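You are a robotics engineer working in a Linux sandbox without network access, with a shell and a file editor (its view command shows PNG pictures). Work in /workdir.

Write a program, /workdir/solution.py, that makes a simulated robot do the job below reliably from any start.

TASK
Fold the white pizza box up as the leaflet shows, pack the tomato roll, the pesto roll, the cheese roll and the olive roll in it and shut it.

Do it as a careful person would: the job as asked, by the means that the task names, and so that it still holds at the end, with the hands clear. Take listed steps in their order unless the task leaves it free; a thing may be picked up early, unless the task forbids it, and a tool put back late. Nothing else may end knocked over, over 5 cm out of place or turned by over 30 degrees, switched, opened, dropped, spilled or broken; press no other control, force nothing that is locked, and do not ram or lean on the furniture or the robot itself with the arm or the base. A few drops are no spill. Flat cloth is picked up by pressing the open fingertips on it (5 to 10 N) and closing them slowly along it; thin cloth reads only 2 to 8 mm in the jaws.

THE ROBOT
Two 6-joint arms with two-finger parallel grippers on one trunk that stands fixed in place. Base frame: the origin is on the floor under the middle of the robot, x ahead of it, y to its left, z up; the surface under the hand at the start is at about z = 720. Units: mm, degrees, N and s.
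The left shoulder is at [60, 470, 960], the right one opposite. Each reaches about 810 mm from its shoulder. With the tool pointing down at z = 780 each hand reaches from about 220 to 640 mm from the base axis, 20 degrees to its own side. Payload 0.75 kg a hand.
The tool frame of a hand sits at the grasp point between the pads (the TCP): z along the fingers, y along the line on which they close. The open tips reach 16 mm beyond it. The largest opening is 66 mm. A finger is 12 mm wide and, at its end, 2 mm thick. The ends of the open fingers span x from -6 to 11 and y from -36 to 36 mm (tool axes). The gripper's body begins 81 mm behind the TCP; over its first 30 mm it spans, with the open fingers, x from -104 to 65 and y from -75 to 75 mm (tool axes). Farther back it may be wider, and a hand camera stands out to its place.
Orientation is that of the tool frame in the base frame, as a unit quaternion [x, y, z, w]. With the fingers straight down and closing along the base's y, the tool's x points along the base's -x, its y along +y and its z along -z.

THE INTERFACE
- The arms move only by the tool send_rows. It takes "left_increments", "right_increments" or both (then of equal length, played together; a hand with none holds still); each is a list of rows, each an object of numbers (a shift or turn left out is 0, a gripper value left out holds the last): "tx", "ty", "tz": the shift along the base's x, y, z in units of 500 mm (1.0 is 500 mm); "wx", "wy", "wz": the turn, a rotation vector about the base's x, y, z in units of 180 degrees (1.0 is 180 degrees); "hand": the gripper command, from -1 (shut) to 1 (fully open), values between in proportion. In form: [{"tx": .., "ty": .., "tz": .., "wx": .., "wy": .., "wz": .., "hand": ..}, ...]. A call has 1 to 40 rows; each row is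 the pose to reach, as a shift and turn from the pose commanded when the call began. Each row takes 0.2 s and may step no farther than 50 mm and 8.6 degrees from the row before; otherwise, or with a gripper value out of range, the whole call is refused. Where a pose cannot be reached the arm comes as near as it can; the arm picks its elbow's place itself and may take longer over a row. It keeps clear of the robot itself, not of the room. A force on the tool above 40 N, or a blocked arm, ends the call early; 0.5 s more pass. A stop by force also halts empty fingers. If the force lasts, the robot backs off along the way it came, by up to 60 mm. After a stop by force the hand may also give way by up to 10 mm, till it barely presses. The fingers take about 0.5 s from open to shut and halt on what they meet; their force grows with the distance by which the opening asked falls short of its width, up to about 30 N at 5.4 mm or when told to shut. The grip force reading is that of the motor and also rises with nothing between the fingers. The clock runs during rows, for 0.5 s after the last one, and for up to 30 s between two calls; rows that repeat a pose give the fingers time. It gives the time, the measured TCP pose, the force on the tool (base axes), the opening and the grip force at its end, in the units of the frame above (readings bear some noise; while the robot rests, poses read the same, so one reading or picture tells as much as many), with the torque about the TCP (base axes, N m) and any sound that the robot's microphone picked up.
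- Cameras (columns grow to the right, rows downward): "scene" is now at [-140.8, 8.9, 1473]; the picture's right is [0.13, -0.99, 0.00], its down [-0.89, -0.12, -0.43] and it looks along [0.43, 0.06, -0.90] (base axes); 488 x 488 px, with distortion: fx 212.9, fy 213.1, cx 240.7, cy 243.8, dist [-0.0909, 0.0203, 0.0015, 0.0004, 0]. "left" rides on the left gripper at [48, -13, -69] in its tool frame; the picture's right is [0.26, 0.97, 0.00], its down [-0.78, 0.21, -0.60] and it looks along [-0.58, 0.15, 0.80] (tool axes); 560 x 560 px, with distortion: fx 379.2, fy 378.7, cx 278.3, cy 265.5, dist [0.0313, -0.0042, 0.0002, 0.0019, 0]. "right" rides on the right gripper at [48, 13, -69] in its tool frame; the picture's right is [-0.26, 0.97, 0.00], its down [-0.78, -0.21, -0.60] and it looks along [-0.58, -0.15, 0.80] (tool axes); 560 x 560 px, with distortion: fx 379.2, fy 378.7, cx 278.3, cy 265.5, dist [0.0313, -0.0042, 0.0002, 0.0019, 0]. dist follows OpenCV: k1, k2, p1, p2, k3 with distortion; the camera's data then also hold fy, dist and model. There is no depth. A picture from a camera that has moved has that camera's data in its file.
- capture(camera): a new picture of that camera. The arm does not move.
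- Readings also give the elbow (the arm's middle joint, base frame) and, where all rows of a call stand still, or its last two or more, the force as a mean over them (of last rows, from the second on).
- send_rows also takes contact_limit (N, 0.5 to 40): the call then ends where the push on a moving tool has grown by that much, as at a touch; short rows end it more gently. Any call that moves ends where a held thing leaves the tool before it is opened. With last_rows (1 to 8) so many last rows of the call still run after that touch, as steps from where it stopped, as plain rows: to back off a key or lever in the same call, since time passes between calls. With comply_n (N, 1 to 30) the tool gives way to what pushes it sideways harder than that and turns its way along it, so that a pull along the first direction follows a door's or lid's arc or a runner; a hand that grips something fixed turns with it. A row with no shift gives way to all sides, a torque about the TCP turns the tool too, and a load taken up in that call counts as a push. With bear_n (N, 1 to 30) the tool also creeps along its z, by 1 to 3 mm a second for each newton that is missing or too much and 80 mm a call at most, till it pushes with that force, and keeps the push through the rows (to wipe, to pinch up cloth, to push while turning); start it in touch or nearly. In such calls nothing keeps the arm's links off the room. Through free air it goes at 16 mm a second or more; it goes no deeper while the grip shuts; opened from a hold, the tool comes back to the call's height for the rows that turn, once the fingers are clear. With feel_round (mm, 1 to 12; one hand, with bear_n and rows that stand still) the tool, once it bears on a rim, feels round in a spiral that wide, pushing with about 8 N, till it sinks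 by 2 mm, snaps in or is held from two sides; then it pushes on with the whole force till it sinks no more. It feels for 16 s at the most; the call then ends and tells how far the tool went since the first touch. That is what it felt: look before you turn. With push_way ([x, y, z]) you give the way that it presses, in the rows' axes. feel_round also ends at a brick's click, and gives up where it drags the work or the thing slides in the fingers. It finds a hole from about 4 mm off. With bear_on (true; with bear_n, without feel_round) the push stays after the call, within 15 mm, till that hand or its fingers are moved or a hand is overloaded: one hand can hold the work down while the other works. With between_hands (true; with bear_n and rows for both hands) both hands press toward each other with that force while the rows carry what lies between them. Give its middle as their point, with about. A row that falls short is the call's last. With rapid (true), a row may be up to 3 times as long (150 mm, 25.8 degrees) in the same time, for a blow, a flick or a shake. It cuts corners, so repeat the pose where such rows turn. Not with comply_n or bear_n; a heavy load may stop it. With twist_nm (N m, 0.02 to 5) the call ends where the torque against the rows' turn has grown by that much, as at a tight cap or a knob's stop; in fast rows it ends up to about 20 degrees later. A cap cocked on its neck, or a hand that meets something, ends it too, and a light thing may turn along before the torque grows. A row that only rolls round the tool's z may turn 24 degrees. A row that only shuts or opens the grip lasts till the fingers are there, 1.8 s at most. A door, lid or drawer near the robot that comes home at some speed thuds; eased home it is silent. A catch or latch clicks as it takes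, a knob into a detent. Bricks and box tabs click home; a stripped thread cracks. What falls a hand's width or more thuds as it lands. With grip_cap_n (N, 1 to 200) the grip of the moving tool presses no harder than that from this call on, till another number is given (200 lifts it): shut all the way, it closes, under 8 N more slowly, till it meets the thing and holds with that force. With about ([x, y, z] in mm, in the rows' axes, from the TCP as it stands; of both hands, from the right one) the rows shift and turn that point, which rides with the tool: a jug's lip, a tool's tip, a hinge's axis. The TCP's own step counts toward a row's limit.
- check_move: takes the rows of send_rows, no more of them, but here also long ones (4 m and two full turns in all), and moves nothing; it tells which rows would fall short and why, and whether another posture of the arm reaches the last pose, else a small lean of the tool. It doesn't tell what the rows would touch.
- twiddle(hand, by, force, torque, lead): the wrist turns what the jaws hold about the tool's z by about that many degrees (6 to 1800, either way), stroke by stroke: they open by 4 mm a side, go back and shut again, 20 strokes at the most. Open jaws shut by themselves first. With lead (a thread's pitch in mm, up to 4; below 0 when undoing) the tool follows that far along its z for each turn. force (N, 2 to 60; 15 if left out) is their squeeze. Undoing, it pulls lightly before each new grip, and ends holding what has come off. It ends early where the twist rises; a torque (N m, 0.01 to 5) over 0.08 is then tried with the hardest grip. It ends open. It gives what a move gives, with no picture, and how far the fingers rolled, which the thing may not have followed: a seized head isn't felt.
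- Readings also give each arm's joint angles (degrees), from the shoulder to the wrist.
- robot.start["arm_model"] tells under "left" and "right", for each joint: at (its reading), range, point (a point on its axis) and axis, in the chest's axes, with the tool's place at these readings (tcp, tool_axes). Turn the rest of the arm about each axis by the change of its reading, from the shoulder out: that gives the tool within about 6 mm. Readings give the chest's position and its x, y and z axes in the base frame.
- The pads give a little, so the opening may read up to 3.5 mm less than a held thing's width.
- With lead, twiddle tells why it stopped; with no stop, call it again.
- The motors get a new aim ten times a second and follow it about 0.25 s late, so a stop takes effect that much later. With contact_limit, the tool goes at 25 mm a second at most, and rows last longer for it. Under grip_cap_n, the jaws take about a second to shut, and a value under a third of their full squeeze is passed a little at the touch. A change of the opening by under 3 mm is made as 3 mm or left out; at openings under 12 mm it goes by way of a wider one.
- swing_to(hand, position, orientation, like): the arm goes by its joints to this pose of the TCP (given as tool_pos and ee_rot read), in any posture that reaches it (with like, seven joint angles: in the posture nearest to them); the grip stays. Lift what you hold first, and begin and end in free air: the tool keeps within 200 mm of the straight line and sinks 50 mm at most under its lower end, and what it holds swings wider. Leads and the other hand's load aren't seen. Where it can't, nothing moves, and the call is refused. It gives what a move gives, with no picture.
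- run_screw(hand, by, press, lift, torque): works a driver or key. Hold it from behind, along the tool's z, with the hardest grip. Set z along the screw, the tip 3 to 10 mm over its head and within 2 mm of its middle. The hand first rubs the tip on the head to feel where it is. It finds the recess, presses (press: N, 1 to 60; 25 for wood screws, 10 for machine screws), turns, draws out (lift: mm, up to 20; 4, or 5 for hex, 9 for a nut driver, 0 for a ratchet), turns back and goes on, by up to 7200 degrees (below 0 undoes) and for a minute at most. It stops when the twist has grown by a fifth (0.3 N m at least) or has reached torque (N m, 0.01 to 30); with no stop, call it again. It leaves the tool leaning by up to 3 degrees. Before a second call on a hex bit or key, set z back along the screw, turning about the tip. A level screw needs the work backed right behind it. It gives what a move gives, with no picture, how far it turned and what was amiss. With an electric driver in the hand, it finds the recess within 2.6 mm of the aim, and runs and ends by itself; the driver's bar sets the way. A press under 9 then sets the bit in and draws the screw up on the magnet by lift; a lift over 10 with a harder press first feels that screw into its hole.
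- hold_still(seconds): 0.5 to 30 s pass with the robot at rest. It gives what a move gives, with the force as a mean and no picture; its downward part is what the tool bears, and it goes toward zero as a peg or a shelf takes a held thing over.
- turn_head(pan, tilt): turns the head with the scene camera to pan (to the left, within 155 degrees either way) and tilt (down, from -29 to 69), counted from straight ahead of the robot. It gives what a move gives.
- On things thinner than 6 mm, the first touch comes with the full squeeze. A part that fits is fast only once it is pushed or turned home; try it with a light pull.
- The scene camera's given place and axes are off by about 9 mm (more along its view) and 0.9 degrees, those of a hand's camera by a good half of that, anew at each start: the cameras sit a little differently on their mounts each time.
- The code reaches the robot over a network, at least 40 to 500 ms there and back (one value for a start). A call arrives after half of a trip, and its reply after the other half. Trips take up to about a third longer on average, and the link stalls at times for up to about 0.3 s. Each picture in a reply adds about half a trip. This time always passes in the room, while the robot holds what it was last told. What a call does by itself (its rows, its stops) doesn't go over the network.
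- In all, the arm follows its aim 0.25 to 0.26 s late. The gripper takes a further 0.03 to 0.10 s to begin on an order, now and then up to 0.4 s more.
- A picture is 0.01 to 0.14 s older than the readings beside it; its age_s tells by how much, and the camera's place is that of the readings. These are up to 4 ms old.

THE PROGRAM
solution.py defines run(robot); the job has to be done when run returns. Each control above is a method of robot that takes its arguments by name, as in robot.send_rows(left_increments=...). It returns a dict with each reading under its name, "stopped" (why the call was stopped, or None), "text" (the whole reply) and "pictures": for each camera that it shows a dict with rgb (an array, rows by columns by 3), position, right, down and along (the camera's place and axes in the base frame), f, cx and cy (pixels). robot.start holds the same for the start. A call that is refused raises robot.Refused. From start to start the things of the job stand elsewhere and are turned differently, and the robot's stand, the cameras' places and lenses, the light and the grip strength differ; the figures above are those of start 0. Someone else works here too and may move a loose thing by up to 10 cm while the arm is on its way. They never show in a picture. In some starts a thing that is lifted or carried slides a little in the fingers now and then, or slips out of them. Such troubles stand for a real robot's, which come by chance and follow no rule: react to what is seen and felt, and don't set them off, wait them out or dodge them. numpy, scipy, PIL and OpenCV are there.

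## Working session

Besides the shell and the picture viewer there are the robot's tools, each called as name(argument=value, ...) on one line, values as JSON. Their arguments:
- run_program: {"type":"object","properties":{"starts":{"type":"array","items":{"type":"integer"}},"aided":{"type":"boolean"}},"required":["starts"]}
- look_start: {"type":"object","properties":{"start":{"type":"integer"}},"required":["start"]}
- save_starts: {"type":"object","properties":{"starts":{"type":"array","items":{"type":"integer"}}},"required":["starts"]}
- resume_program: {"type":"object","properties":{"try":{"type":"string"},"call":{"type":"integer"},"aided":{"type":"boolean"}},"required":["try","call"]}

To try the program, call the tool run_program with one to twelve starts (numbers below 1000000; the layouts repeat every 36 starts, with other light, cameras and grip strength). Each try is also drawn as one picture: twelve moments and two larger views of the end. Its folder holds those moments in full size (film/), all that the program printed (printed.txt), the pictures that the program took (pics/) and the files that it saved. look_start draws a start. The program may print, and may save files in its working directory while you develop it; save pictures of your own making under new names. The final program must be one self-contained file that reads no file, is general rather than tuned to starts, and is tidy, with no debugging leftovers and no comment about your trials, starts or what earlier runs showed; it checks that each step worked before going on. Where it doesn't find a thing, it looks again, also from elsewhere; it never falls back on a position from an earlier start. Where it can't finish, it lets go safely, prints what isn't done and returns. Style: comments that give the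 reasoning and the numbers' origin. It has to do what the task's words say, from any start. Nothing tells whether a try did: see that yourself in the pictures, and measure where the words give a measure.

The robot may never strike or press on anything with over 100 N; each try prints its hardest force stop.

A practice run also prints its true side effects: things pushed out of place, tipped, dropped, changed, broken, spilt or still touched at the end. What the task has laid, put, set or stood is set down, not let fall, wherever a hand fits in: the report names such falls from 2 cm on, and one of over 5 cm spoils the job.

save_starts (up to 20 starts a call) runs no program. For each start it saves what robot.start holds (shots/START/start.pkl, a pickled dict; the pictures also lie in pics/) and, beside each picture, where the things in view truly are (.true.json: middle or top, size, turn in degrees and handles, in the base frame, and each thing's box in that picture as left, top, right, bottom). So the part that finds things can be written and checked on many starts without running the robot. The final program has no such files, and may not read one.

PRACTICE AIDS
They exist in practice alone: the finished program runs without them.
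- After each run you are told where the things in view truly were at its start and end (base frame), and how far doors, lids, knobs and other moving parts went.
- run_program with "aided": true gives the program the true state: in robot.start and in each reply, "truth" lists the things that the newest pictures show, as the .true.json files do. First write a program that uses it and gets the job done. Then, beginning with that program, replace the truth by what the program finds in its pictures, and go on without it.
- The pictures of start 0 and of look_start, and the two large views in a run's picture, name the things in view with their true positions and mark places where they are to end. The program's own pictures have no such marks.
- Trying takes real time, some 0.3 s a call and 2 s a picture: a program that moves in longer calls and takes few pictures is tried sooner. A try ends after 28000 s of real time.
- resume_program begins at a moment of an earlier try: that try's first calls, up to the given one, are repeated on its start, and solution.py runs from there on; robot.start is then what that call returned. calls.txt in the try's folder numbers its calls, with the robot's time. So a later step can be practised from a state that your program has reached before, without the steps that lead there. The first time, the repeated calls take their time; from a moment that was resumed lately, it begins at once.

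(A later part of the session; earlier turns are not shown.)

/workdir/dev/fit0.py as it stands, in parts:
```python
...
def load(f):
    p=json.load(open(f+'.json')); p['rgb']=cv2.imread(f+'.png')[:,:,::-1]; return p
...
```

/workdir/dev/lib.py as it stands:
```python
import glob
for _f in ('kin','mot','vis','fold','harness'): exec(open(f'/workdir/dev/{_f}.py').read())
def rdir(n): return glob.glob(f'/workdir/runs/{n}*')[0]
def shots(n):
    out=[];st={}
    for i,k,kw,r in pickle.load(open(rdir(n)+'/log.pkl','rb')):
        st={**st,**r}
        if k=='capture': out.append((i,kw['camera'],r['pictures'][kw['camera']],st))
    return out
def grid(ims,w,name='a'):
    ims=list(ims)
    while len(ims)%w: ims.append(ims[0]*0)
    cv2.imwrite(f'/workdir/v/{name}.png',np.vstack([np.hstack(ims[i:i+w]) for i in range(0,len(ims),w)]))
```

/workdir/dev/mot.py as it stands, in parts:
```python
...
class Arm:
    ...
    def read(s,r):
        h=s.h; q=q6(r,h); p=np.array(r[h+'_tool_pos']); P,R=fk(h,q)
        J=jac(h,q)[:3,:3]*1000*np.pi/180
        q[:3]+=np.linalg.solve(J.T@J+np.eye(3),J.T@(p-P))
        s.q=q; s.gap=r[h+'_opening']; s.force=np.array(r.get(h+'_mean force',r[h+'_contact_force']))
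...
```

```bash
cd /workdir; ls; ls dev; wc -l dev/*.py; cat dev/mk.sh; cat dev/kin.py
```

```text
dev
pics
runs
shots
solution.py
start0
tab.py
v
a1.py
a10.py
a2.py
a3.py
a4.py
a5.py
a6.py
a7.py
a8.py
a9.py
cam.py
crop.py
dry.py
e10.py
e11.py
e12.py
e13.py
e2.py
e3.py
e4.py
e5.py
e6.py
e7.py
e8.py
e9.py
fit0.py
fit1.py
fold.py
harness.py
kin.py
lay.py
lib.py
mk.sh
mont.py
mot.py
obs.pkl
tr.py
vis.py
   18 dev/a1.py
   10 dev/a10.py
   17 dev/a2.py
    7 dev/a3.py
   13 dev/a4.py
   27 dev/a5.py
   32 dev/a6.py
    4 dev/a7.py
   12 dev/a8.py
   14 dev/a9.py
   14 dev/cam.py
    8 dev/crop.py
   42 dev/dry.py
   25 dev/e10.py
   24 dev/e11.py
    6 dev/e12.py
    6 dev/e13.py
   34 dev/e2.py
   25 dev/e3.py
    8 dev/e4.py
   24 dev/e5.py
   17 dev/e6.py
   19 dev/e7.py
   27 dev/e8.py
   23 dev/e9.py
   68 dev/fit0.py
   61 dev/fit1.py
   44 dev/fold.py
   54 dev/harness.py
   45 dev/kin.py
   14 dev/lay.py
   13 dev/lib.py
   14 dev/mont.py
   81 dev/mot.py
   12 dev/tr.py
  111 dev/vis.py
  973 total
#!/bin/bash
cd /workdir; f=$1; shift
cat dev/kin.py dev/mot.py dev/vis.py dev/fold.py dev/harness.py dev/$f.py > solution.py
python3 dev/dry.py "$@" > /tmp/dry.txt 2>&1; grep -q Traceback /tmp/dry.txt && tail -4 /tmp/dry.txt; grep -oE "DRY (WARN|OK).*" /tmp/dry.txt | grep -v runpy
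import numpy as np
from scipy.spatial.transform import Rotation as Rot
DOWN=np.array([[-1,0,0],[0,1,0],[0,0,-1.]])
def rx(a): a=np.radians(a);c,s=np.cos(a),np.sin(a);return np.array([[1,0,0],[0,c,-s],[0,s,c]])
def ry(a): a=np.radians(a);c,s=np.cos(a),np.sin(a);return np.array([[c,0,s],[0,1,0],[-s,0,c]])
def rz(a): a=np.radians(a);c,s=np.cos(a),np.sin(a);return np.array([[c,-s,0],[s,c,0],[0,0,1]])
UP,OFF,FORE,HAND=305.94,11.31,300.,200.
SH={'left':np.array([60,470,960.]),'right':np.array([60,-470,960.])}
SG={'left':-1,'right':1}
def q6(r,h):
    q=r[h+'_joint angles']; return np.array([q[0],q[1],q[3],q[4],q[5],q[6]])
def frames(h,q):
    s=SG[h]
    R1=rz(s*q[0]); R2=R1@ry(q[1]); e=SH[h]+R1@ry(q[1]+OFF)@[0,0,UP]
    R3=R2@ry(q[2]); w=e+R3@[0,0,FORE]
    R4=R3@rz(s*q[3]); R5=R4@ry(q[4]); R6=R5@rz(s*q[5])
    p=w+R6@[0,0,HAND]
    axes=np.array([[0,0,s],R1[:,1],R1[:,1],s*R3[:,2],R4[:,1],s*R5[:,2]])
    pts=np.array([SH[h],SH[h],e,w,w,w])
    return p,R6,axes,pts
def fk(h,q): return frames(h,q)[:2]
def ik(h,p,R,near=None):
    s=SG[h]; w=np.asarray(p)-R[:,2]*HAND-SH[h]
    a=np.degrees(np.arctan2(w[1],w[0])); r=np.hypot(w[0],w[1]); d=np.hypot(r,w[2])
    c=(d*d-UP*UP-FORE*FORE)/(2*UP*FORE)
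    if abs(c)>1: return None
    b=np.arccos(c); t=np.degrees(np.arctan2(r,w[2])-np.arctan2(FORE*np.sin(b),UP+FORE*c))
    q2=t-OFF; q3=np.degrees(b)+OFF
    M=(rz(a)@ry(q2+q3)).T@R
    sols=[]
    for f in (1,-1):
        q5=f*np.degrees(np.arccos(np.clip(M[2,2],-1,1)))
        q4=np.degrees(np.arctan2(f*M[1,2],f*M[0,2])); q7=np.degrees(np.arctan2(f*M[2,1],-f*M[2,0]))
        sols.append(np.array([s*a,q2,q3,s*q4,q5,s*q7]))
    if near is None: return sols[0]
    for x in sols:
        x[[3,5]]=near[[3,5]]+(x[[3,5]]-near[[3,5]]+180)%360-180
    return min(sols,key=lambda x:np.abs(x-near).sum())
def grav(h,q):
    p,R,ax,pts=frames(h,q);e,w=pts[2],pts[3]
    ms=[(.95,SH[h]+.68*(e-SH[h]),2),(.4,e+.35*(w-e),3),(.35,e+.8*(w-e),4),(.1,w+R[:,2]*45,5),(.65,w+R[:,2]*115-R[:,0]*8,6)]
    return np.array([sum(np.dot(np.cross((c-pts[j])/1000,[0,0,-9.81*m]),ax[j]) for m,c,k in ms if k>j) for j in range(6)])
def jac(h,q):
    p,R,ax,pts=frames(h,q)
    return np.vstack([np.cross(ax,(p-pts)/1000).T,ax.T])
```

```bash
cd /workdir; cat dev/mot.py
```

```text
SAG=np.array([0,.187,.131,.93,.69,0]); FR0=np.array([.2,.5,.32,.12,.15,.18]); FR1=np.array([0,.072,.02,0,0,0])
GIVE=np.array([.3,.22,.25,1.5,1.5,1.5])
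STIFF=np.array([.25,.187,.131,.93,.69,1.])
TIP=np.array([4.3,0,16.])
def unit(v): v=np.asarray(v,float); return v/np.linalg.norm(v)
def turn(w): return Rot.from_rotvec(np.asarray(w,float),degrees=True).as_matrix()
def rotvec(R): return Rot.from_matrix(R).as_rotvec(degrees=True)
class Arm:
    def __init__(s,h,r):
        s.h=h; s.off=np.zeros(6); s.read(r); s.lead=np.zeros(6); s.trim=np.zeros(6)
        s.cmd=fk(h,s.q-SAG*grav(h,s.q)); s.aim=s.q.copy(); s.open=66.; s.goal=s.pose(); s.push=np.zeros(3)
    def read(s,r):
        h=s.h; q=q6(r,h); p=np.array(r[h+'_tool_pos']); P,R=fk(h,q)
        J=jac(h,q)[:3,:3]*1000*np.pi/180
        q[:3]+=np.linalg.solve(J.T@J+np.eye(3),J.T@(p-P))
        s.q=q; s.gap=r[h+'_opening']; s.force=np.array(r.get(h+'_mean force',r[h+'_contact_force']))
    def pose(s): return fk(s.h,s.q+s.off)
    def command(s,p,R,push):
        q=ik(s.h,p,R,s.aim+s.off)
        if q is None: raise RuntimeError(f'out of reach {s.h} {p}')
        q=q-s.off; G=grav(s.h,q)
        s.lead=np.clip(s.lead+(q-s.aim)/.06,-1,1); s.aim=q
        if push[2]<0: s.lead[1]=1
        J=jac(s.h,q); extra=s.lead*(FR0+FR1*abs(G))+s.trim+GIVE*(J[:3].T@push)
        felt=np.linalg.norm(np.linalg.lstsq(J.T,extra/STIFF,rcond=.02)[0][:3]); s.felt=felt
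        if push.any(): extra*=min(1,31/felt)
        return fk(s.h,q-SAG*G+extra)
def line(a,b,mm,deg):
    w=rotvec(b[1]@a[1].T); d=b[0]-a[0]; n=int(np.ceil(max(np.linalg.norm(d)/mm,np.linalg.norm(w)/deg,1e-6)))
    return [(a[0]+d*i/n,turn(w*i/n)@a[1]) for i in range(1,n+1)]
class Rig:
    def __init__(s,robot):
        s.robot=robot; s.arms={h:Arm(h,robot.start) for h in SH}
    def play(s,paths,**kw):
        """paths: {arm: [(p,R,opening,push)]}"""
        n=max(map(len,paths.values())); C={}
        for a,path in paths.items():
            path=path+path[-1:]*(n-len(path)); C[a]=[a.command(p,R,f)+(o,) for p,R,o,f in path]
            a.goal=path[-1][:2]; a.open=path[-1][2]; a.push=path[-1][3]
        rows={a:[] for a in C}; prev={a:a.cmd for a in C}
        for i in range(n):
            k=int(max(max(np.linalg.norm(C[a][i][0]-prev[a][0])/48,np.linalg.norm(rotvec(C[a][i][1]@prev[a][1].T))/8.3) for a in C))+1
            for a in C:
                p,R,o=C[a][i]; w=rotvec(R@prev[a][1].T)
                rows[a]+=[(prev[a][0]+(p-prev[a][0])*j/k,turn(w*j/k)@prev[a][1],o) for j in range(1,k+1)]; prev[a]=(p,R)
        n=len(next(iter(rows.values()))); i=0
        while i<n:
            m=min(40,n-i)
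            while any(np.linalg.norm(rotvec(r[1]@a.cmd[1].T))>170 for a in C for r in rows[a][i:i+m]): m-=1
            args={a.h+'_increments':[dict(zip(('tx','ty','tz','wx','wy','wz','hand'),map(float,[*((p-a.cmd[0])/500),*(rotvec(R@a.cmd[1].T)/180),np.clip(o/33-1,-1,1)]))) for p,R,o in rows[a][i:i+m]] for a in C}
            r=s.robot.send_rows(**args,**kw); i+=m
            for a in C: a.cmd=rows[a][i-1][:2]
            for a in s.arms.values(): a.read(r)
            if r['stopped']:
                print('STOPPED',r['stopped'])
                for a in C: a.cmd=fk(a.h,a.q-SAG*grav(a.h,a.q)); a.aim=a.q.copy(); a.goal=a.pose(); a.lead*=0
                break
        return r
    def path(s,a,poses,opening=None,push=(0,0,0),mm=30,deg=7):
        o=a.open if opening is None else opening; out=[]; last=a.goal
        for P in poses: out+=[(p,R,o,np.array(push,float)) for p,R in line(last,P,mm,deg)]; last=P
        return out
    def go(s,a,*poses,opening=None,push=(0,0,0),mm=30,deg=7,rest=0,**kw):
        path=s.path(a,poses,opening,push,mm,deg); return s.play({a:path+path[-1:]*rest},**kw)
    def route(s,a,pose,opening=None):
        q0=a.aim+a.off; q1=ik(a.h,*pose)
        if q1 is None: raise RuntimeError(f'out of reach {a.h} {pose[0]}')
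        T=[fk(a.h,q0+(q1-q0)*t) for t in np.linspace(0,1,21)]
        cost=np.r_[0,np.cumsum([max(np.linalg.norm(b[0]-c[0])/38,np.linalg.norm(rotvec(b[1]@c[1].T))/7.5,1e-6) for b,c in zip(T[:-1],T[1:])])]
        t=np.interp(np.linspace(0,cost[-1],int(cost[-1])+2)[1:],cost,np.linspace(0,1,21))
        return [fk(a.h,q0+(q1-q0)*k)+(a.open if opening is None else opening,np.zeros(3)) for k in t]
    def travel(s,a,pose,opening=None,rest=0):
        path=s.route(a,pose,opening); return s.play({a:path+path[-1:]*rest})
    def settle(s,a,tol=1.):
        for i in range(3):
            p,R=a.pose()
            if np.linalg.norm(p-a.goal[0])<tol: break
            e=a.aim-a.q; big=abs(e)>.06
            a.trim+=np.where(big&(e*a.lead>0),e*.9,0); a.lead=np.where(big,np.sign(e),a.lead*.5)
            s.go(a,a.goal,push=a.push)
def at(point,R,local=TIP): return np.asarray(point,float)-R@local,R
```

```bash
cd /workdir; cat dev/vis.py
```

```text
import cv2
from scipy.optimize import least_squares
from scipy.ndimage import map_coordinates
TABLE=720.; CARD=3.
HALF=[(0,-201.5),(37.5,-201.5),(37.5,-204.8),(72.5,-204.8),(72.5,-201.5),(95.5,-201.5),(95.5,-145),(100,-145),(100,-94),(102.2,-91),(102.2,-150.7),(140,-150.7),(148.2,-129),(148.2,-91),(150.2,-91),(150.2,91),(148.2,91),(148.2,129),(139.5,149),(102,149),(102,91),(99,94),(99,145),(94.3,145),(94.3,149.5),(105,152.5),(120,166.5),(137,194),(137,298),(94.3,315),(94.3,323),(88,323),(79,364.5),(0,364.5)]
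SLOT=[(37,-85.4),(73,-85.4),(73,-89.9),(37,-89.9),(37,-85.4)]
def project(pic,P,cam):
    X=(np.asarray(P,float)-cam[0])@cam[1]
    z=np.where(X[...,2]>5,X[...,2],np.nan); x,y=X[...,0]/z,X[...,1]/z
    k1,k2,p1,p2,_=pic['dist']; r=x*x+y*y; r=np.where(r<2.6,r,np.nan); d=1+k1*r+k2*r*r
    return np.stack([pic['f']*(x*d+2*p1*x*y+p2*(r+2*x*x))+pic['cx'],pic['fy']*(y*d+p1*(r+2*y*y)+2*p2*x*y)+pic['cy']],-1)
def given_camera(pic):
    u,_,v=np.linalg.svd(np.array([pic['right'],pic['down'],pic['along']]).T)
    return np.array(pic['position'],float),u@v
def hand_camera(pic,h,q,off,mount):
    c,M=given_camera(pic); p0,R0=fk(h,q); p1,R1=fk(h,q+off)
    return p1+R1@(R0.T@(c-p0)+mount[:3]),R1@turn(mount[3:])@R0.T@M
def place(pose,P): return np.asarray(P,float)@rz(pose[2]).T+[pose[0],pose[1],TABLE]
def outline_points(step=5):
    P=[];N=[]
    for poly in (HALF,SLOT):
        for a,b in zip(np.array(poly[:-1],float),np.array(poly[1:],float)):
            L=np.linalg.norm(b-a)
            if L<8: continue
            for t in np.linspace(3/L,1-3/L,max(2,int(L/step))):
                for s in (1,-1): P.append([s*(a+(b-a)*t)[0],(a+(b-a)*t)[1],CARD]); N.append([s*(b[1]-a[1])/L,(a[0]-b[0])/L,0])
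    return np.array(P),np.array(N)
def robot_mask(pic):
    rgb=cv2.GaussianBlur(pic['rgb'],(0,0),1); top=np.percentile(rgb[...,2],90)
    dark=(rgb.max(2)<.42*top).astype(np.uint8)
    return cv2.dilate(cv2.morphologyEx(dark,cv2.MORPH_OPEN,np.ones((13,13))),np.ones((11,11)))
def top_view(pic,cam,img,x0,y0,nx,ny,step,z):
    x,y=np.meshgrid(x0+step*np.arange(nx),y0+step*np.arange(ny),indexing='ij')
    m=np.nan_to_num(project(pic,np.stack([x,y,0*x+z],-1),cam),nan=-9).astype(np.float32)
    ok=(m>=0).all(2)&(m<img.shape[0]-1).all(2)
    return cv2.remap(img,m[...,0],m[...,1],cv2.INTER_LINEAR),ok
def match_blank(pic,cam,near,span,yaws,step=4.):
    """Best (x,y,yaw) of the flat outline by edge strength in a top view."""
    half=400; n=int(2*(half+span)/step)+1; x0,y0=near[0]-half-span,near[1]-half-span
    rgb=pic['rgb'].astype(np.float32); white=np.clip(rgb[...,2]/np.percentile(rgb[...,2],97),0,1)
    img,ok=top_view(pic,cam,np.dstack([white,robot_mask(pic).astype(np.float32)]),x0,y0,n,n,step,TABLE+CARD)
    ok=cv2.erode((ok&(img[...,1]<.5)).astype(np.uint8),np.ones((3,3)))
    g=[cv2.GaussianBlur(np.clip(np.gradient(img[...,0],axis=k),-.12,.12)*ok,(0,0),1.3) for k in (0,1)]
    P,N=outline_points(step); m=int(2*half/step)+1; best=(-1,None)
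    for yaw in yaws:
        i=np.round((P@rz(yaw).T+half)[:,:2]/step).astype(int); Nw=N@rz(yaw).T; score=0
        for k in (0,1):
            t=np.zeros((m,m),np.float32); np.add.at(t,(i[:,0],i[:,1]),-Nw[:,k]); score=score+cv2.matchTemplate(g[k].astype(np.float32),t,cv2.TM_CCORR)
        a,b=np.unravel_index(score.argmax(),score.shape)
        if score[a,b]>best[0]: best=(score[a,b],np.array([x0+half+a*step,y0+half+b*step,yaw]))
    return best[1],best[0]
def seek_edges(pic,cam,P,N,reach):
    if 'blue' not in pic: pic['blue']=cv2.GaussianBlur(pic['rgb'][...,2].astype(np.float32),(0,0),.8); pic['mask']=robot_mask(pic)
    a=project(pic,P,cam); n=project(pic,P+N*.5,cam)-a; t=project(pic,P+np.cross(N,[0,0,.5]),cam)-a
    t/=np.linalg.norm(t,axis=1)[:,None]; n-=t*(n*t).sum(1)[:,None]; n/=np.linalg.norm(n,axis=1)[:,None]
    idx=np.where(np.isfinite(a+n).all(1)&(a>3).all(1)&(a<pic['blue'].shape[0]-4).all(1))[0]; s=np.arange(-reach-1,reach+1.1,.5)
    S=a[idx,None]+n[idx,None]*s[:,None]; S=[S[...,1],S[...,0]]
    v=map_coordinates(pic['blue'],S,order=1,mode='nearest'); hid=map_coordinates(pic['mask'],S,order=0,cval=1)
    g=(v[:,:-2]-v[:,2:])*(hid[:,1:-1]==0); k=(g*np.exp(-.5*(s[1:-1]/reach)**2))[:,1:-1].argmax(1)+1; r=np.arange(len(k))
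    off=s[1:-1][k]+.5*np.clip(.5*(g[r,k-1]-g[r,k+1])/np.minimum(g[r,k-1]-2*g[r,k]+g[r,k+1],-1e-3),-1,1)
    good=g[r,k]>12; idx=idx[good]
    return idx,a[idx]+n[idx]*off[good,None],n[idx]
def fit_view(pic,cam,pose):
    """The camera pose at which the flat outline fits; returns the matched edge points."""
    P,N=outline_points(); Pw,Nw=place(pose,P),N@rz(pose[2]).T
    for reach in (24,14,8,5,3):
        idx,T,n=seek_edges(pic,cam,Pw,Nw,reach)
        if len(idx)<40: return None
        moved=lambda x:(cam[0]+x[:3],turn(x[3:]/5)@cam[1])
        o=least_squares(lambda x:np.r_[np.nan_to_num(((project(pic,Pw[idx],moved(x))-T)*n).sum(1)),x*.005*reach],np.zeros(6),loss='cauchy',f_scale=max(reach/6,.5),max_nfev=15)
        cam=moved(o.x)
    good=abs(o.fun[:-6])<1.5
    return (P[idx][good],T[good],n[good]) if good.sum()>60 else None
PRIOR=np.array([1,1,1,3,3,3,3,3,3,.5,.5,.5])
def solve_arms(views,errors,pose):
    hands=sorted({v[0] for v in views})
    def res(x):
        out=[x[3:]/np.tile(PRIOR,len(hands)),(x[:3]-pose)/[50,50,10]]
        for h,q,pic,(P,T,n) in views:
            e=x[3+12*hands.index(h):][:12]
            out.append(.5*np.nan_to_num(((project(pic,place(x[:3],P),hand_camera(pic,h,q,e[:6],e[6:]))-T)*n).sum(1)))
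        return np.concatenate(out)
    x=np.concatenate([pose]+[errors[h] for h in hands])
    x=least_squares(res,x,max_nfev=12).x
    return {**errors,**{h:x[3+12*i:][:12] for i,h in enumerate(hands)}},x[:3],2*np.median(abs(res(x)))
CAM_AT={'left':np.array([48,-13,-69.]),'right':np.array([48,13,-69.])}
CAM_ALONG={'left':np.array([-.58,.15,.8]),'right':np.array([-.58,-.15,.8])}
def view_pose(h,target,R,dist): return np.asarray(target)-R@(CAM_AT[h]+unit(CAM_ALONG[h])*dist),R
def calibrate(rig,pose):
    errors={h:np.zeros(12) for h in SH}; views=[]
    for h,a in rig.arms.items():
        head=np.degrees(np.arctan2(pose[1]-SH[h][1],pose[0]-SH[h][0]))
        for k,(dyaw,pitch,roll,v,dist) in enumerate([(0,15,0,0,330),(55,10,10,-60,270),(90,25,0,60,260),(0,-12,0,0,330),(-20,35,0,-100,230),(-55,10,-10,-60,270),(-90,25,0,-60,260)]):
            R=rz(head+dyaw)@ry(pitch)@rx(roll)@DOWN; p,R=view_pose(h,place(pose,[0,v,0]),R,dist)
            q=None
            for _ in range(60):
                q=ik(h,p,R)
                if q is not None and q[2]>35: break
                p=p-10*unit(np.r_[p[:2]-SH[h][:2],0])
            rig.travel(a,(p,R),opening=66,rest=1)
            pic=rig.robot.capture(camera=h)['pictures'][h]; e=errors[h]
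            cam=hand_camera(pic,h,a.q,e[:6],e[6:])
            seen,score=match_blank(pic,cam,pose,60,pose[2]+np.arange(-10,11,2))
            m=fit_view(pic,cam,seen)
            if m is not None:
                views.append((h,a.q.copy(),pic,m)); errors,pose,fit=solve_arms(views,errors,pose)
                print(h,k,len(m[0]),round(fit,2),seen,pose,errors[h].round(2).tolist())
        a.off=errors[h][:6]; a.mount=errors[h][6:]; a.goal=fk(h,a.aim+a.off)
        rig.travel(a,(SH[h]+rz(SG[h]*10)@[330,0,-30],rz(SG[h]*10)@DOWN))
    for h,a in rig.arms.items(): a.off=errors[h][:6]; a.mount=errors[h][6:]; a.goal=fk(h,a.aim+a.off)
    return pose
```

```bash
cd /workdir; cat dev/fold.py dev/harness.py; cat dev/e13.py; cat dev/mont.py dev/tr.py
```

```text
CAP,BIAS=11,7
def frame(pose,uv,out): return place(pose,[*uv,0]),rz(pose[2]+out)
def best_side(a,poses_of):
    def cost(s):
        q=ik(a.h,*poses_of(s)[0]); worst=0
        if q is None: return 999
        for P in poses_of(s):
            q=ik(a.h,*P,q)
            if q is None: return 999
            worst=max(worst,abs(q[5]))
        return worst
    return min((1,-1),key=cost)
def drag(rig,a,pose,new,uv=(0,0)):
    R=min((rz(pose[2]+k)@DOWN for k in (0,90,180,270)),key=lambda R:abs(ik(a.h,*at(place(pose,[*uv,3]),R))[5]))
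    p=place(pose,[*uv,3]); rig.travel(a,at(p+[0,0,80],R),opening=66); rig.go(a,at(p+[0,0,10],R),mm=15); rig.go(a,at(p,R),mm=3,push=(0,0,-4))
    R=rz(new[2]-pose[2])@R; p=place(new,[*uv,3])
    rig.go(a,at(p,R),mm=10,deg=3,push=(0,0,-4)); a.goal=a.pose(); rig.go(a,(a.goal[0]+[0,0,80],a.goal[1]),mm=12)
def stroke(rig,a,O,E,W,phi,goal,note=print):
    """One stroke of one hand on a flap: O on its crease, E's x points outward, W its width, phi its angle now."""
    def pose(t,e,z=0,g=66,s=None):
        s=s or side; return at(O+E@[e,0,CARD+z],E@ry(-t)@rz(-90*s)@DOWN,TIP+[0,-s*g/2,0])
    side=best_side(a,lambda s:[pose(t,0,s=s) for t in range(0,43,6)])
    def anchor():
        p,R=a.pose(); return ((p+R@(TIP+[0,-side*a.gap/2,0])-O)@E)[0]
    def row(t,e,g,push,z=0): return pose(t,e,z,g)+(g,np.array(push,float))
    edge=W*np.cos(np.radians(phi))+1.5*np.sin(np.radians(phi)); over=phi>55
    g=66 if over else min(66,edge+15); e=edge+5-g; t0=-1 if over else -2.8*66/g; press=E@[-2 if over else -BIAS,0,-13]
    rig.travel(a,pose(t0,e,75,g),opening=g); rig.go(a,pose(t0,e,10,g),mm=15)
    rig.go(a,pose(t0,e,0,g),mm=3,push=(0,0,-5)); rig.go(a,a.goal,push=press)
    if over:
        e=anchor(); D=-e; path=[row(0,e,k,press) for k in np.linspace(g,D+1.5,6)]
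        path+=[row(t,e,D*np.cos(np.radians(t))+1.5,press) for t in np.arange(4,41,4)]; t=40
        b=np.radians(180-goal); end=D*np.sin(b)/np.sin(b+np.radians(t))
        path+=[row(t,e,k,press) for k in np.linspace(path[-1][2],end,5)[1:]]
        rig.play({a:path+path[-1:]*3},grip_cap_n=200); note(f'over D{D:.0f} g{end:.1f}')
    else:
        rig.go(a,a.goal,opening=0,grip_cap_n=CAP,push=press,rest=9); note('close'); t=t0; top=40
        while t<top:
            e=anchor(); t1=min(top,t+11); g=a.gap
            rig.go(a,*[pose(k,e,0,g+1) for k in np.linspace(t,t1,4)[1:]],deg=2,push=press); t=t1; note(f't{t:.0f}')
            if a.gap<g-12 and phi<20: break
        if phi>=20 and a.gap<25: rig.go(a,pose(t,anchor(),0,a.gap/2),push=press,rest=4); note('faces')
    e=anchor(); g=a.gap; wide=66 if over else min(66,max(g+12,W*.6+15)); n=max(3,int(t/5))
    rig.play({a:[row(t*(1-k),e,g+(wide-g)*min(1,2*k),press*.2) for k in np.linspace(0,1,n+1)[1:]]+[row(0,e,wide,(0,0,0),z) for z in (8,20,40,60,75)]}); note('done')
import pickle,os,sys
np.set_printoptions(precision=1,suppress=True,linewidth=200)
SHORT={'left side':'LS','right side':'RS','left front ear':'LFE','right front ear':'RFE','left back ear':'LBE','right back ear':'RBE','front wall':'FW','wall top':'WT','inner wall':'IW','back wall':'BW','lid':'LID','left lid wing':'LW','right lid wing':'RW','lid flap':'LF'}
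class Spy:
    def __init__(s,robot,n=0):
        s.r=robot; s.start=robot.start; s.Refused=robot.Refused; s.n=n; s.log=[]; s.T={}; s.note(robot.start)
    def note(s,r):
        s.last=r
        if 'truth' in r:
            t=r['truth']; t=t['things'] if isinstance(t,dict) else t
            s.now={x['name'].replace('white pizza box','').strip():x for x in t}; s.T.update(s.now)
    def __getattr__(s,k):
        f=getattr(s.r,k)
        def g(**kw):
            r=f(**kw); s.n+=1; s.note(r); s.log.append((s.n,k,kw if k!='send_rows' else None,r))
            snd=[l for l in r['text'].split('\n') if any(w in l.lower() for w in ('sound','click','thud','heard'))]
            if snd: print('  ',s.n,snd)
            return r
        return g
    def box(s):
        t=s.T['']; c=np.array(t['centre']); yaw=t['yaw']
        return np.array([c[0],c[1],720.]),rz(yaw)
    def state(s):
        n=getattr(s,'now',{}); b=n.get('')
        return (f"box {b['centre']} y{b['yaw']:.0f} t{b['tilt']} " if b else '')+' '.join(f"{SHORT.get(k,k)}{t['now']:.0f}" for k,t in n.items() if 'now' in t and abs(t['now'])>.5)
def show(rig,a,tag=''):
    p,R=a.pose(); print(rig.robot.n,tag,'err',p-a.goal[0],'F',a.force,'gap',a.gap,'|',rig.robot.state())
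def checkpoint(obj,rig):
    r=rig.robot; pickle.dump(({h:a.__dict__ for h,a in rig.arms.items()},obj),open(f"ck_{r.n}.pkl","wb")); print("checkpoint",r.n)
def dump(spy): pickle.dump(spy.log,open('log.pkl','wb'))
def restore(robot,run,n):
    import glob
    spy=Spy(robot,n); A,obj=pickle.load(open(glob.glob(f'/workdir/runs/{run}*')[0]+f'/ck_{n}.pkl','rb'))
    rig=Rig.__new__(Rig); rig.robot=spy; rig.arms={}
    for h in A: rig.arms[h]=Arm.__new__(Arm); rig.arms[h].__dict__=A[h]
    return spy,rig,obj
PARTS={'':(0,0),'lid':(0,234),'back wall':(0,119.5),'front wall':(0,-119.5),'inner wall':(0,-176.7)}
def tbox(spy,shift=(-5.4,.5)):
    n=spy.now; b=n.get('') or spy.T['']; yaw=b['yaw']
    far=[k for k in ('lid','inner wall') if k in n and abs(n[k]['centre'][2]-721.5)<2]
    if far:
        d=(np.array(n[far[0]]['centre'])-b['centre'])*np.sign(PARTS[far[0]][1]); yaw=np.degrees(np.arctan2(-d[0],d[1]))
    return np.array([b['centre'][0]+shift[0],b['centre'][1]+shift[1],yaw])
def noter(spy,a,part):
    def note(tag):
        t=spy.T.get(part); print(f"{spy.n}{tag}[g{a.gap:.0f} {t['now'] if t else -1:.0f}°]",end='\n' if tag in ('back','done') else ' ')
    return note
def flap(rig,a,part,uv,out,W,rest,goal):
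    spy=rig.robot
    for i in range(8):
        if part not in spy.now: spy.capture(camera=a.h)
        phi=spy.T[part]['now']; b=tbox(spy)
        if phi>rest: break
        print(b,end=' '); stroke(rig,a,*frame(b,uv,out),W,phi,goal,noter(spy,a,part))
def run(robot):
    spy,rig,b=restore(robot,'018',38); L=rig.arms['left']; Rr=rig.arms['right']
    try:
        for part,uv,out,W in (('right side',(99,-60),0,51.2),('left side',(-99,0),180,51.2),('lid flap',(0,323),90,41.5),('left lid wing',(-94.3,230),180,42.7),('right lid wing',(94.3,285),0,42.7)):
            b=tbox(spy); print(part,b,end=' '); stroke(rig,L,*frame(b,uv,out),W,0,150,noter(spy,L,part))
    finally: dump(spy)
import sys,glob,cv2,numpy as np,os
d=sorted(glob.glob('/workdir/runs/*'))[-1] if sys.argv[1]=='-' else glob.glob(f'/workdir/runs/{sys.argv[1]}*')[0]
import pickle
size=int(sys.argv[2]); sel=sys.argv[3:] 
L=pickle.load(open(d+'/log.pkl','rb'));ims=[]
for n,k,kw,r in L:
    for c,p in r.get('pictures',{}).items():
        if sel and not any((s==c) or (s.isdigit() and int(s)==n) or ('-' in s and int(s.split('-')[0])<=n<=int(s.split('-')[1])) for s in sel): continue
        im=p['rgb'][:,:,::-1].copy()
        if c!='scene' and p['down'][2]>0: im=cv2.rotate(im,cv2.ROTATE_180)
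        im=cv2.resize(im,(size,size),interpolation=cv2.INTER_AREA);cv2.putText(im,f'{n}{c[0]}',(3,20),0,.7,(0,255,0),2);ims.append(im)
w=max(1,min(len(ims),1700//size))
while len(ims)%w: ims.append(ims[0]*0)
cv2.imwrite('/workdir/v/a.png',np.vstack([np.hstack(ims[i:i+w]) for i in range(0,len(ims),w)]))
import sys
exec(open('/workdir/dev/lib.py').read())
run,h=sys.argv[1:3]; lo,hi=int(sys.argv[3]),int(sys.argv[4]); d=rdir(run)
A,_=pickle.load(open(sorted(glob.glob(d+'/ck_*'))[0],'rb')); off=A[h]['off']
class S: pass
spy=Spy.__new__(Spy); spy.T={}
for n,k,kw,r in pickle.load(open(d+'/log.pkl','rb')):
    spy.note(r)
    if k!='send_rows' or not lo<=n<=hi: continue
    a=Arm(h,r); a.off=off; p,R=a.pose(); b=tbox(spy)
    T=[(p+R@(TIP+[0,s*a.gap/2,0])-[b[0],b[1],TABLE])@rz(b[2]) for s in (-1,1)]
    print(n,T[0],T[1],'g',a.gap,'S',r[h+'_grasp_force'],'F',a.force,'q',a.q[:3].round(),b,' '.join(spy.state().split()[6:]))
```

```bash
cd /workdir; cat dev/lib.py dev/dry.py dev/lay.py dev/crop.py; ls runs; ls runs/020*; cat runs/020*/printed.txt | head -60
```

```text
import glob
for _f in ('kin','mot','vis','fold','harness'): exec(open(f'/workdir/dev/{_f}.py').read())
def rdir(n): return glob.glob(f'/workdir/runs/{n}*')[0]
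def shots(n):
    out=[];st={}
    for i,k,kw,r in pickle.load(open(rdir(n)+'/log.pkl','rb')):
        st={**st,**r}
        if k=='capture': out.append((i,kw['camera'],r['pictures'][kw['camera']],st))
    return out
def grid(ims,w,name='a'):
    ims=list(ims)
    while len(ims)%w: ims.append(ims[0]*0)
    cv2.imwrite(f'/workdir/v/{name}.png',np.vstack([np.hstack(ims[i:i+w]) for i in range(0,len(ims),w)]))
import sys,pickle,os,runpy,json,glob
sys.path.insert(0,'/workdir/dev')
from kin import *
LO=np.array([-175,-104,2,-175,-105,-175]);HI=np.array([175,70,178,175,126,175])
SAG=np.array([0,.187,.131,.93,.69,0])
class Mock:
    class Refused(Exception): pass
    def __init__(s,start):
        s.start=start; s.r=dict(start); s.q={h:q6(start,h) for h in SH}; s.cmd={h:fk(h,s.q[h]-SAG*grav(h,s.q[h])) for h in SH}; s.t=0; s.n=0
    def reply(s):
        s.n+=1; return dict(s.r,pictures={},stopped=None,text='',clock=s.t)
    def send_rows(s,**kw):
        for h in SH:
            rows=kw.get(h+'_increments')
            if not rows: continue
            assert len(rows)<=40; p0,R0=s.cmd[h]; warn=set()
            for r in rows:
                p=p0+500*np.array([r['tx'],r['ty'],r['tz']]); R=Rot.from_rotvec(180*np.array([r['wx'],r['wy'],r['wz']]),degrees=True).as_matrix()@R0
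                assert np.linalg.norm(p-s.cmd[h][0])<=50 and Rot.from_matrix(R@s.cmd[h][1].T).magnitude()<np.radians(8.6)
                q=ik(h,p,R,s.q[h]); s.cmd[h]=(p,R)
                if q is None: warn.add('reach'); continue
                for j in np.where((q<LO+2)|(q>HI-2))[0]: warn.add(f'limit{j}')
                if abs(q-s.q[h]).max()>25: warn.add('jump')
                if q[2]<25: warn.add('straight')
                s.q[h]=q
            if warn: print('   DRY WARN call',s.n+1,h,warn,s.q[h].round())
            q=s.q[h]+SAG*grav(h,s.q[h]); p,R=fk(h,q); n=len(rows)
            s.r.update({h+'_tool_pos':list(p),h+'_ee_rot':list(Rot.from_matrix(R).as_quat()),h+'_joint angles':list(np.insert(q,2,0)),h+'_opening':33*(rows[-1]['hand']+1)})
        s.t+=.2*n+.7; return s.reply()
    def capture(s,camera): return dict(s.reply(),pictures={camera:s.start['pictures'].get(camera) or next(iter(s.start['pictures'].values()))})
    def __getattr__(s,k): return lambda **kw:s.reply()
if __name__=='__main__':
    if len(sys.argv)>2:
        L=pickle.load(open(glob.glob(f'/workdir/runs/{sys.argv[1]}*')[0]+'/log.pkl','rb')); st={}
        for n,k,kw,r in L:
            if n<=int(sys.argv[2]): st.update(r)
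        st['pictures']=pickle.load(open('/workdir/shots/0/start.pkl','rb'))['pictures']
    else:
        st=pickle.load(open(f'/workdir/shots/{sys.argv[1]}/start.pkl','rb'))
        st['truth']=[t for f in glob.glob(f'/workdir/shots/{sys.argv[1]}/pics/*.true.json') for t in json.load(open(f))['things']]
    os.makedirs('/tmp/dry',exist_ok=True); os.chdir('/tmp/dry'); m=Mock(st)
    runpy.run_path('/workdir/solution.py')['run'](m); print('DRY OK',m.n,'calls',round(m.t),'s')
exec(open('/workdir/dev/lib.py').read())
import json
def truth(s): return {t['name']:t for f in glob.glob(f'/workdir/shots/{s}/pics/*.true.json') for t in json.load(open(f))['things']}
if __name__=='__main__':
  ims=[]
  for s in range(36):
    st=pickle.load(open(f'/workdir/shots/{s}/start.pkl','rb')); pic=st['pictures']['scene']; T=truth(s)
    img,ok=top_view(pic,given_camera(pic),pic['rgb'],100,-700,140,340,5,720)
    im=np.ascontiguousarray(img[::-1,::-1,::-1])
    for x in (200,400,600): cv2.line(im,(0,139-(x-100)//5),(8,139-(x-100)//5),(0,255,0))
    for y in (-400,0,400): cv2.line(im,(339-(y+700)//5,0),(339-(y+700)//5,139),(0,255,0) if y==0 else (255,100,0))
    cv2.putText(im,str(s),(10,14),0,.5,(0,255,255),1); ims.append(im)
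    b=T['white pizza box']; d=T.get('serving board'); print(s,b['centre'][:2],b['yaw'],d and d['centre'][:2],d and d['yaw'],end=' | ')
  grid(ims,5)
import sys
exec(open('/workdir/dev/lib.py').read())
run=sys.argv[1]; cam=sys.argv[2]; x0,y0,x1,y1=map(int,sys.argv[3].split(',')); z=float(sys.argv[4]); sel=list(map(int,sys.argv[5:]))
ims=[]
for i,c,p,st in shots(run):
    if c==cam and (not sel or i in sel):
        im=cv2.resize(p['rgb'][y0:y1,x0:x1,::-1],None,fx=z,fy=z,interpolation=cv2.INTER_CUBIC); cv2.putText(im,str(i),(3,20),0,.7,(0,255,0),2); ims.append(im)
grid(ims,max(1,min(len(ims),1600//ims[0].shape[1])))
002_start1
004_start0
005_start0
006_start0
007_start0
008_start35
009_start35
010_start35
011_start35
012_start35
013_start35
014_start35
015_start35
016_start35
017_start35
018_start35
019_start35
020_start35
calls.txt
film
film.png
log.pkl
printed.txt
solution.py
right side [420.6 271.5  -2.9] 43close[g57 0°] 44t8[g55 12°] 45t19[g9 0°] 46done[g46 0°]
left side [421.6 268.5  -1.9] STOPPED stopped in row 1 (left hand): the force on the tool passed its limit at 46 N (the readings are from after the stop); the commanded pose is now the measured one
51close[g66 0°] 52t8[g31 0°] 53done[g46 0°]
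lid flap [431.6 269.5  -1.3] 58close[g40 0°] 59t8[g40 10°] 60t19[g40 21°] 61t30[g40 31°] 62t40[g40 41°] 63done[g52 15°]
left lid wing [433.6 270.5  -1.5] 68close[g58 0°] 69t8[g47 10°] 70t19[g7 0°] 71done[g40 0°]
right lid wing [442.6 272.5  -1.5] 76close[g43 0°] 77t8[g42 10°] 78t19[g41 21°] 79t30[g41 32°] 80t40[g40 42°] 81done[g52 17°]
```

View /workdir/start0/pics/000_scene.png

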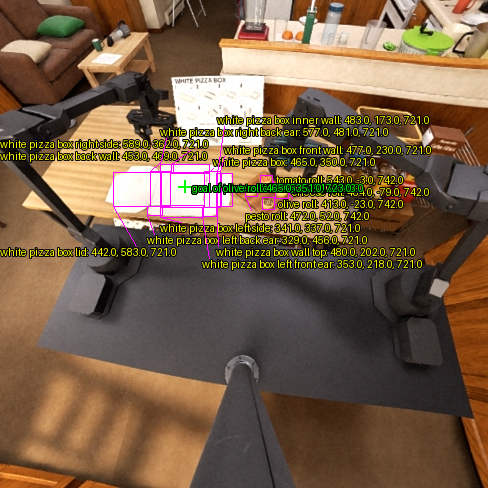

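```bash
cd /workdir; cat > /tmp/t.py <<'E'
exec(open('/workdir/dev/lib.py').read())
L=pickle.load(open(rdir('019')+'/log.pkl','rb'))
r=L[-1][3]; t=r['truth']; t=t['things'] if isinstance(t,dict) else t
for x in t[:5]: print(x)
print(L[-1][0], r.keys())
print(r['text'][:1500])
E
python3 /tmp/t.py; python3 dev/mont.py 019 560 175-177; ls runs/019*/film
```

```text
{'name': 'white pizza box', 'centre': [457.0, 249.0, 721.0], 'size': [198.0, 188.0, 3.0], 'yaw': -5.0, 'tilt': 0, 'foot_top_z': [720.0, 723.0]}
{'name': 'tomato roll', 'centre': [300.0, -289.0, 742.0], 'size': [53.0, 53.0, 20.0], 'yaw': 177.0, 'tilt': 0, 'foot_top_z': [732.0, 752.0]}
{'name': 'white pizza box inside', 'top': [457.0, 251.0, 723.0], 'size': [171.0, 151.0], 'yaw': -5.0}
{'name': 'pesto roll', 'centre': [390.0, -294.0, 742.0], 'size': [53.0, 53.0, 20.0], 'yaw': -103.0, 'tilt': 0, 'foot_top_z': [732.0, 752.0]}
{'name': 'cheese roll', 'centre': [306.0, -193.0, 742.0], 'size': [53.0, 53.0, 20.0], 'yaw': -23.0, 'tilt': 0, 'foot_top_z': [732.0, 752.0]}
177 dict_keys(['stopped', 'text', 'taken', 'truth', 'pictures'])
taken
00_53s.png
01_72s.png
02_95s.png
03_108s.png
04_131s.png
05_158s.png
06_189s.png
07_224s.png
08_264s.png
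09_295s.png
10_355s.png
11_410s.png
```

View /workdir/v/a.png

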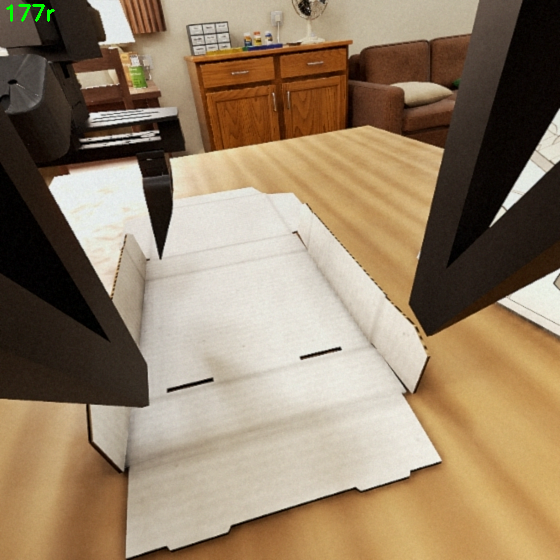

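```bash
cd /workdir; cat > /tmp/t.py <<'E'
exec(open('/workdir/dev/lib.py').read())
L=pickle.load(open(rdir('019')+'/log.pkl','rb'))
seen=set()
for n,k,kw,r in L[::-1]:
    t=r.get('truth'); 
    if not t: continue
    t=t['things'] if isinstance(t,dict) else t
    for x in t:
        if x['name'] not in seen and 'box ' in x['name']: seen.add(x['name']); print(x)
E
python3 /tmp/t.py; ls runs/019*
```

```text
{'name': 'white pizza box inside', 'top': [457.0, 251.0, 723.0], 'size': [171.0, 151.0], 'yaw': -5.0}
{'name': 'white pizza box left side', 'centre': [354.0, 257.0, 747.0], 'moves': 'turns', 'axis': [0.08, 1.0, 0.0], 'pivot': [359.0, 257.0, 721.0], 'now': 80.0, 'shut_open': [90.0, 0.0]}
{'name': 'white pizza box left back ear', 'centre': [363.0, 376.0, 747.0], 'handles': [[367.0, 398.0, 736.0]], 'moves': 'turns', 'axis': [0.17, -0.01, -0.98], 'pivot': [361.0, 348.0, 747.0], 'now': -0.6, 'shut_open': [90.0, 0.0]}
{'name': 'white pizza box left front ear', 'centre': [344.0, 138.0, 747.0], 'handles': [[344.0, 115.0, 736.0]], 'moves': 'turns', 'axis': [-0.17, 0.01, 0.98], 'pivot': [347.0, 167.0, 747.0], 'now': -0.6, 'shut_open': [90.0, 0.0]}
{'name': 'white pizza box front wall', 'centre': [448.0, 130.0, 722.0], 'moves': 'turns', 'axis': [-1.0, 0.08, 0.0], 'pivot': [450.0, 155.0, 721.0], 'now': 0.1, 'shut_open': [90.0, 0.0]}
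{'name': 'white pizza box back wall', 'centre': [467.0, 369.0, 722.0], 'moves': 'turns', 'axis': [1.0, -0.08, 0.0], 'pivot': [465.0, 343.0, 721.0], 'now': 0.0, 'shut_open': [90.0, 0.0]}
{'name': 'white pizza box inner wall', 'centre': [443.0, 73.0, 722.0], 'handles': [[442.0, 56.0, 722.0]], 'moves': 'turns', 'axis': [-1.0, 0.08, 0.0], 'pivot': [445.0, 98.0, 722.0], 'now': -0.0, 'shut_open': [90.0, 0.0]}
{'name': 'white pizza box wall top', 'centre': [445.0, 101.0, 722.0], 'moves': 'turns', 'axis': [-1.0, 0.08, 0.0], 'pivot': [446.0, 105.0, 722.0], 'now': -0.0, 'shut_open': [90.0, 0.0]}
{'name': 'white pizza box right side', 'centre': [561.0, 241.0, 747.0], 'moves': 'turns', 'axis': [-0.08, -1.0, 0.0], 'pivot': [556.0, 241.0, 721.0], 'now': 78.9, 'shut_open': [90.0, 0.0]}
{'name': 'white pizza box right front ear', 'centre': [553.0, 121.0, 746.0], 'handles': [[552.0, 99.0, 742.0]], 'moves': 'turns', 'axis': [-0.19, 0.02, -0.98], 'pivot': [554.0, 151.0, 747.0], 'now': -4.1, 'shut_open': [90.0, 0.0]}
{'name': 'white pizza box right back ear', 'centre': [572.0, 360.0, 746.0], 'handles': [[575.0, 381.0, 742.0]], 'moves': 'turns', 'axis': [0.19, -0.02, 0.98], 'pivot': [568.0, 331.0, 747.0], 'now': -4.1, 'shut_open': [90.0, 0.0]}
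{'name': 'white pizza box left lid wing', 'centre': [353.0, 501.0, 722.0], 'handles': [[339.0, 514.0, 722.0]], 'moves': 'turns', 'axis': [0.09, 1.0, 0.0], 'pivot': [373.0, 496.0, 721.0], 'now': 0.4, 'shut_open': [90.0, 0.0]}
{'name': 'pizza box leaflet', 'centre': [790.0, 61.0, 853.0], 'size': [420.0, 193.0, 265.0], 'yaw': -82.0, 'tilt': 0, 'foot_top_z': [720.0, 985.0]}
calls.txt
ck_107.pkl
ck_177.pkl
film
film.png
log.pkl
pics
printed.txt
solution.py
```

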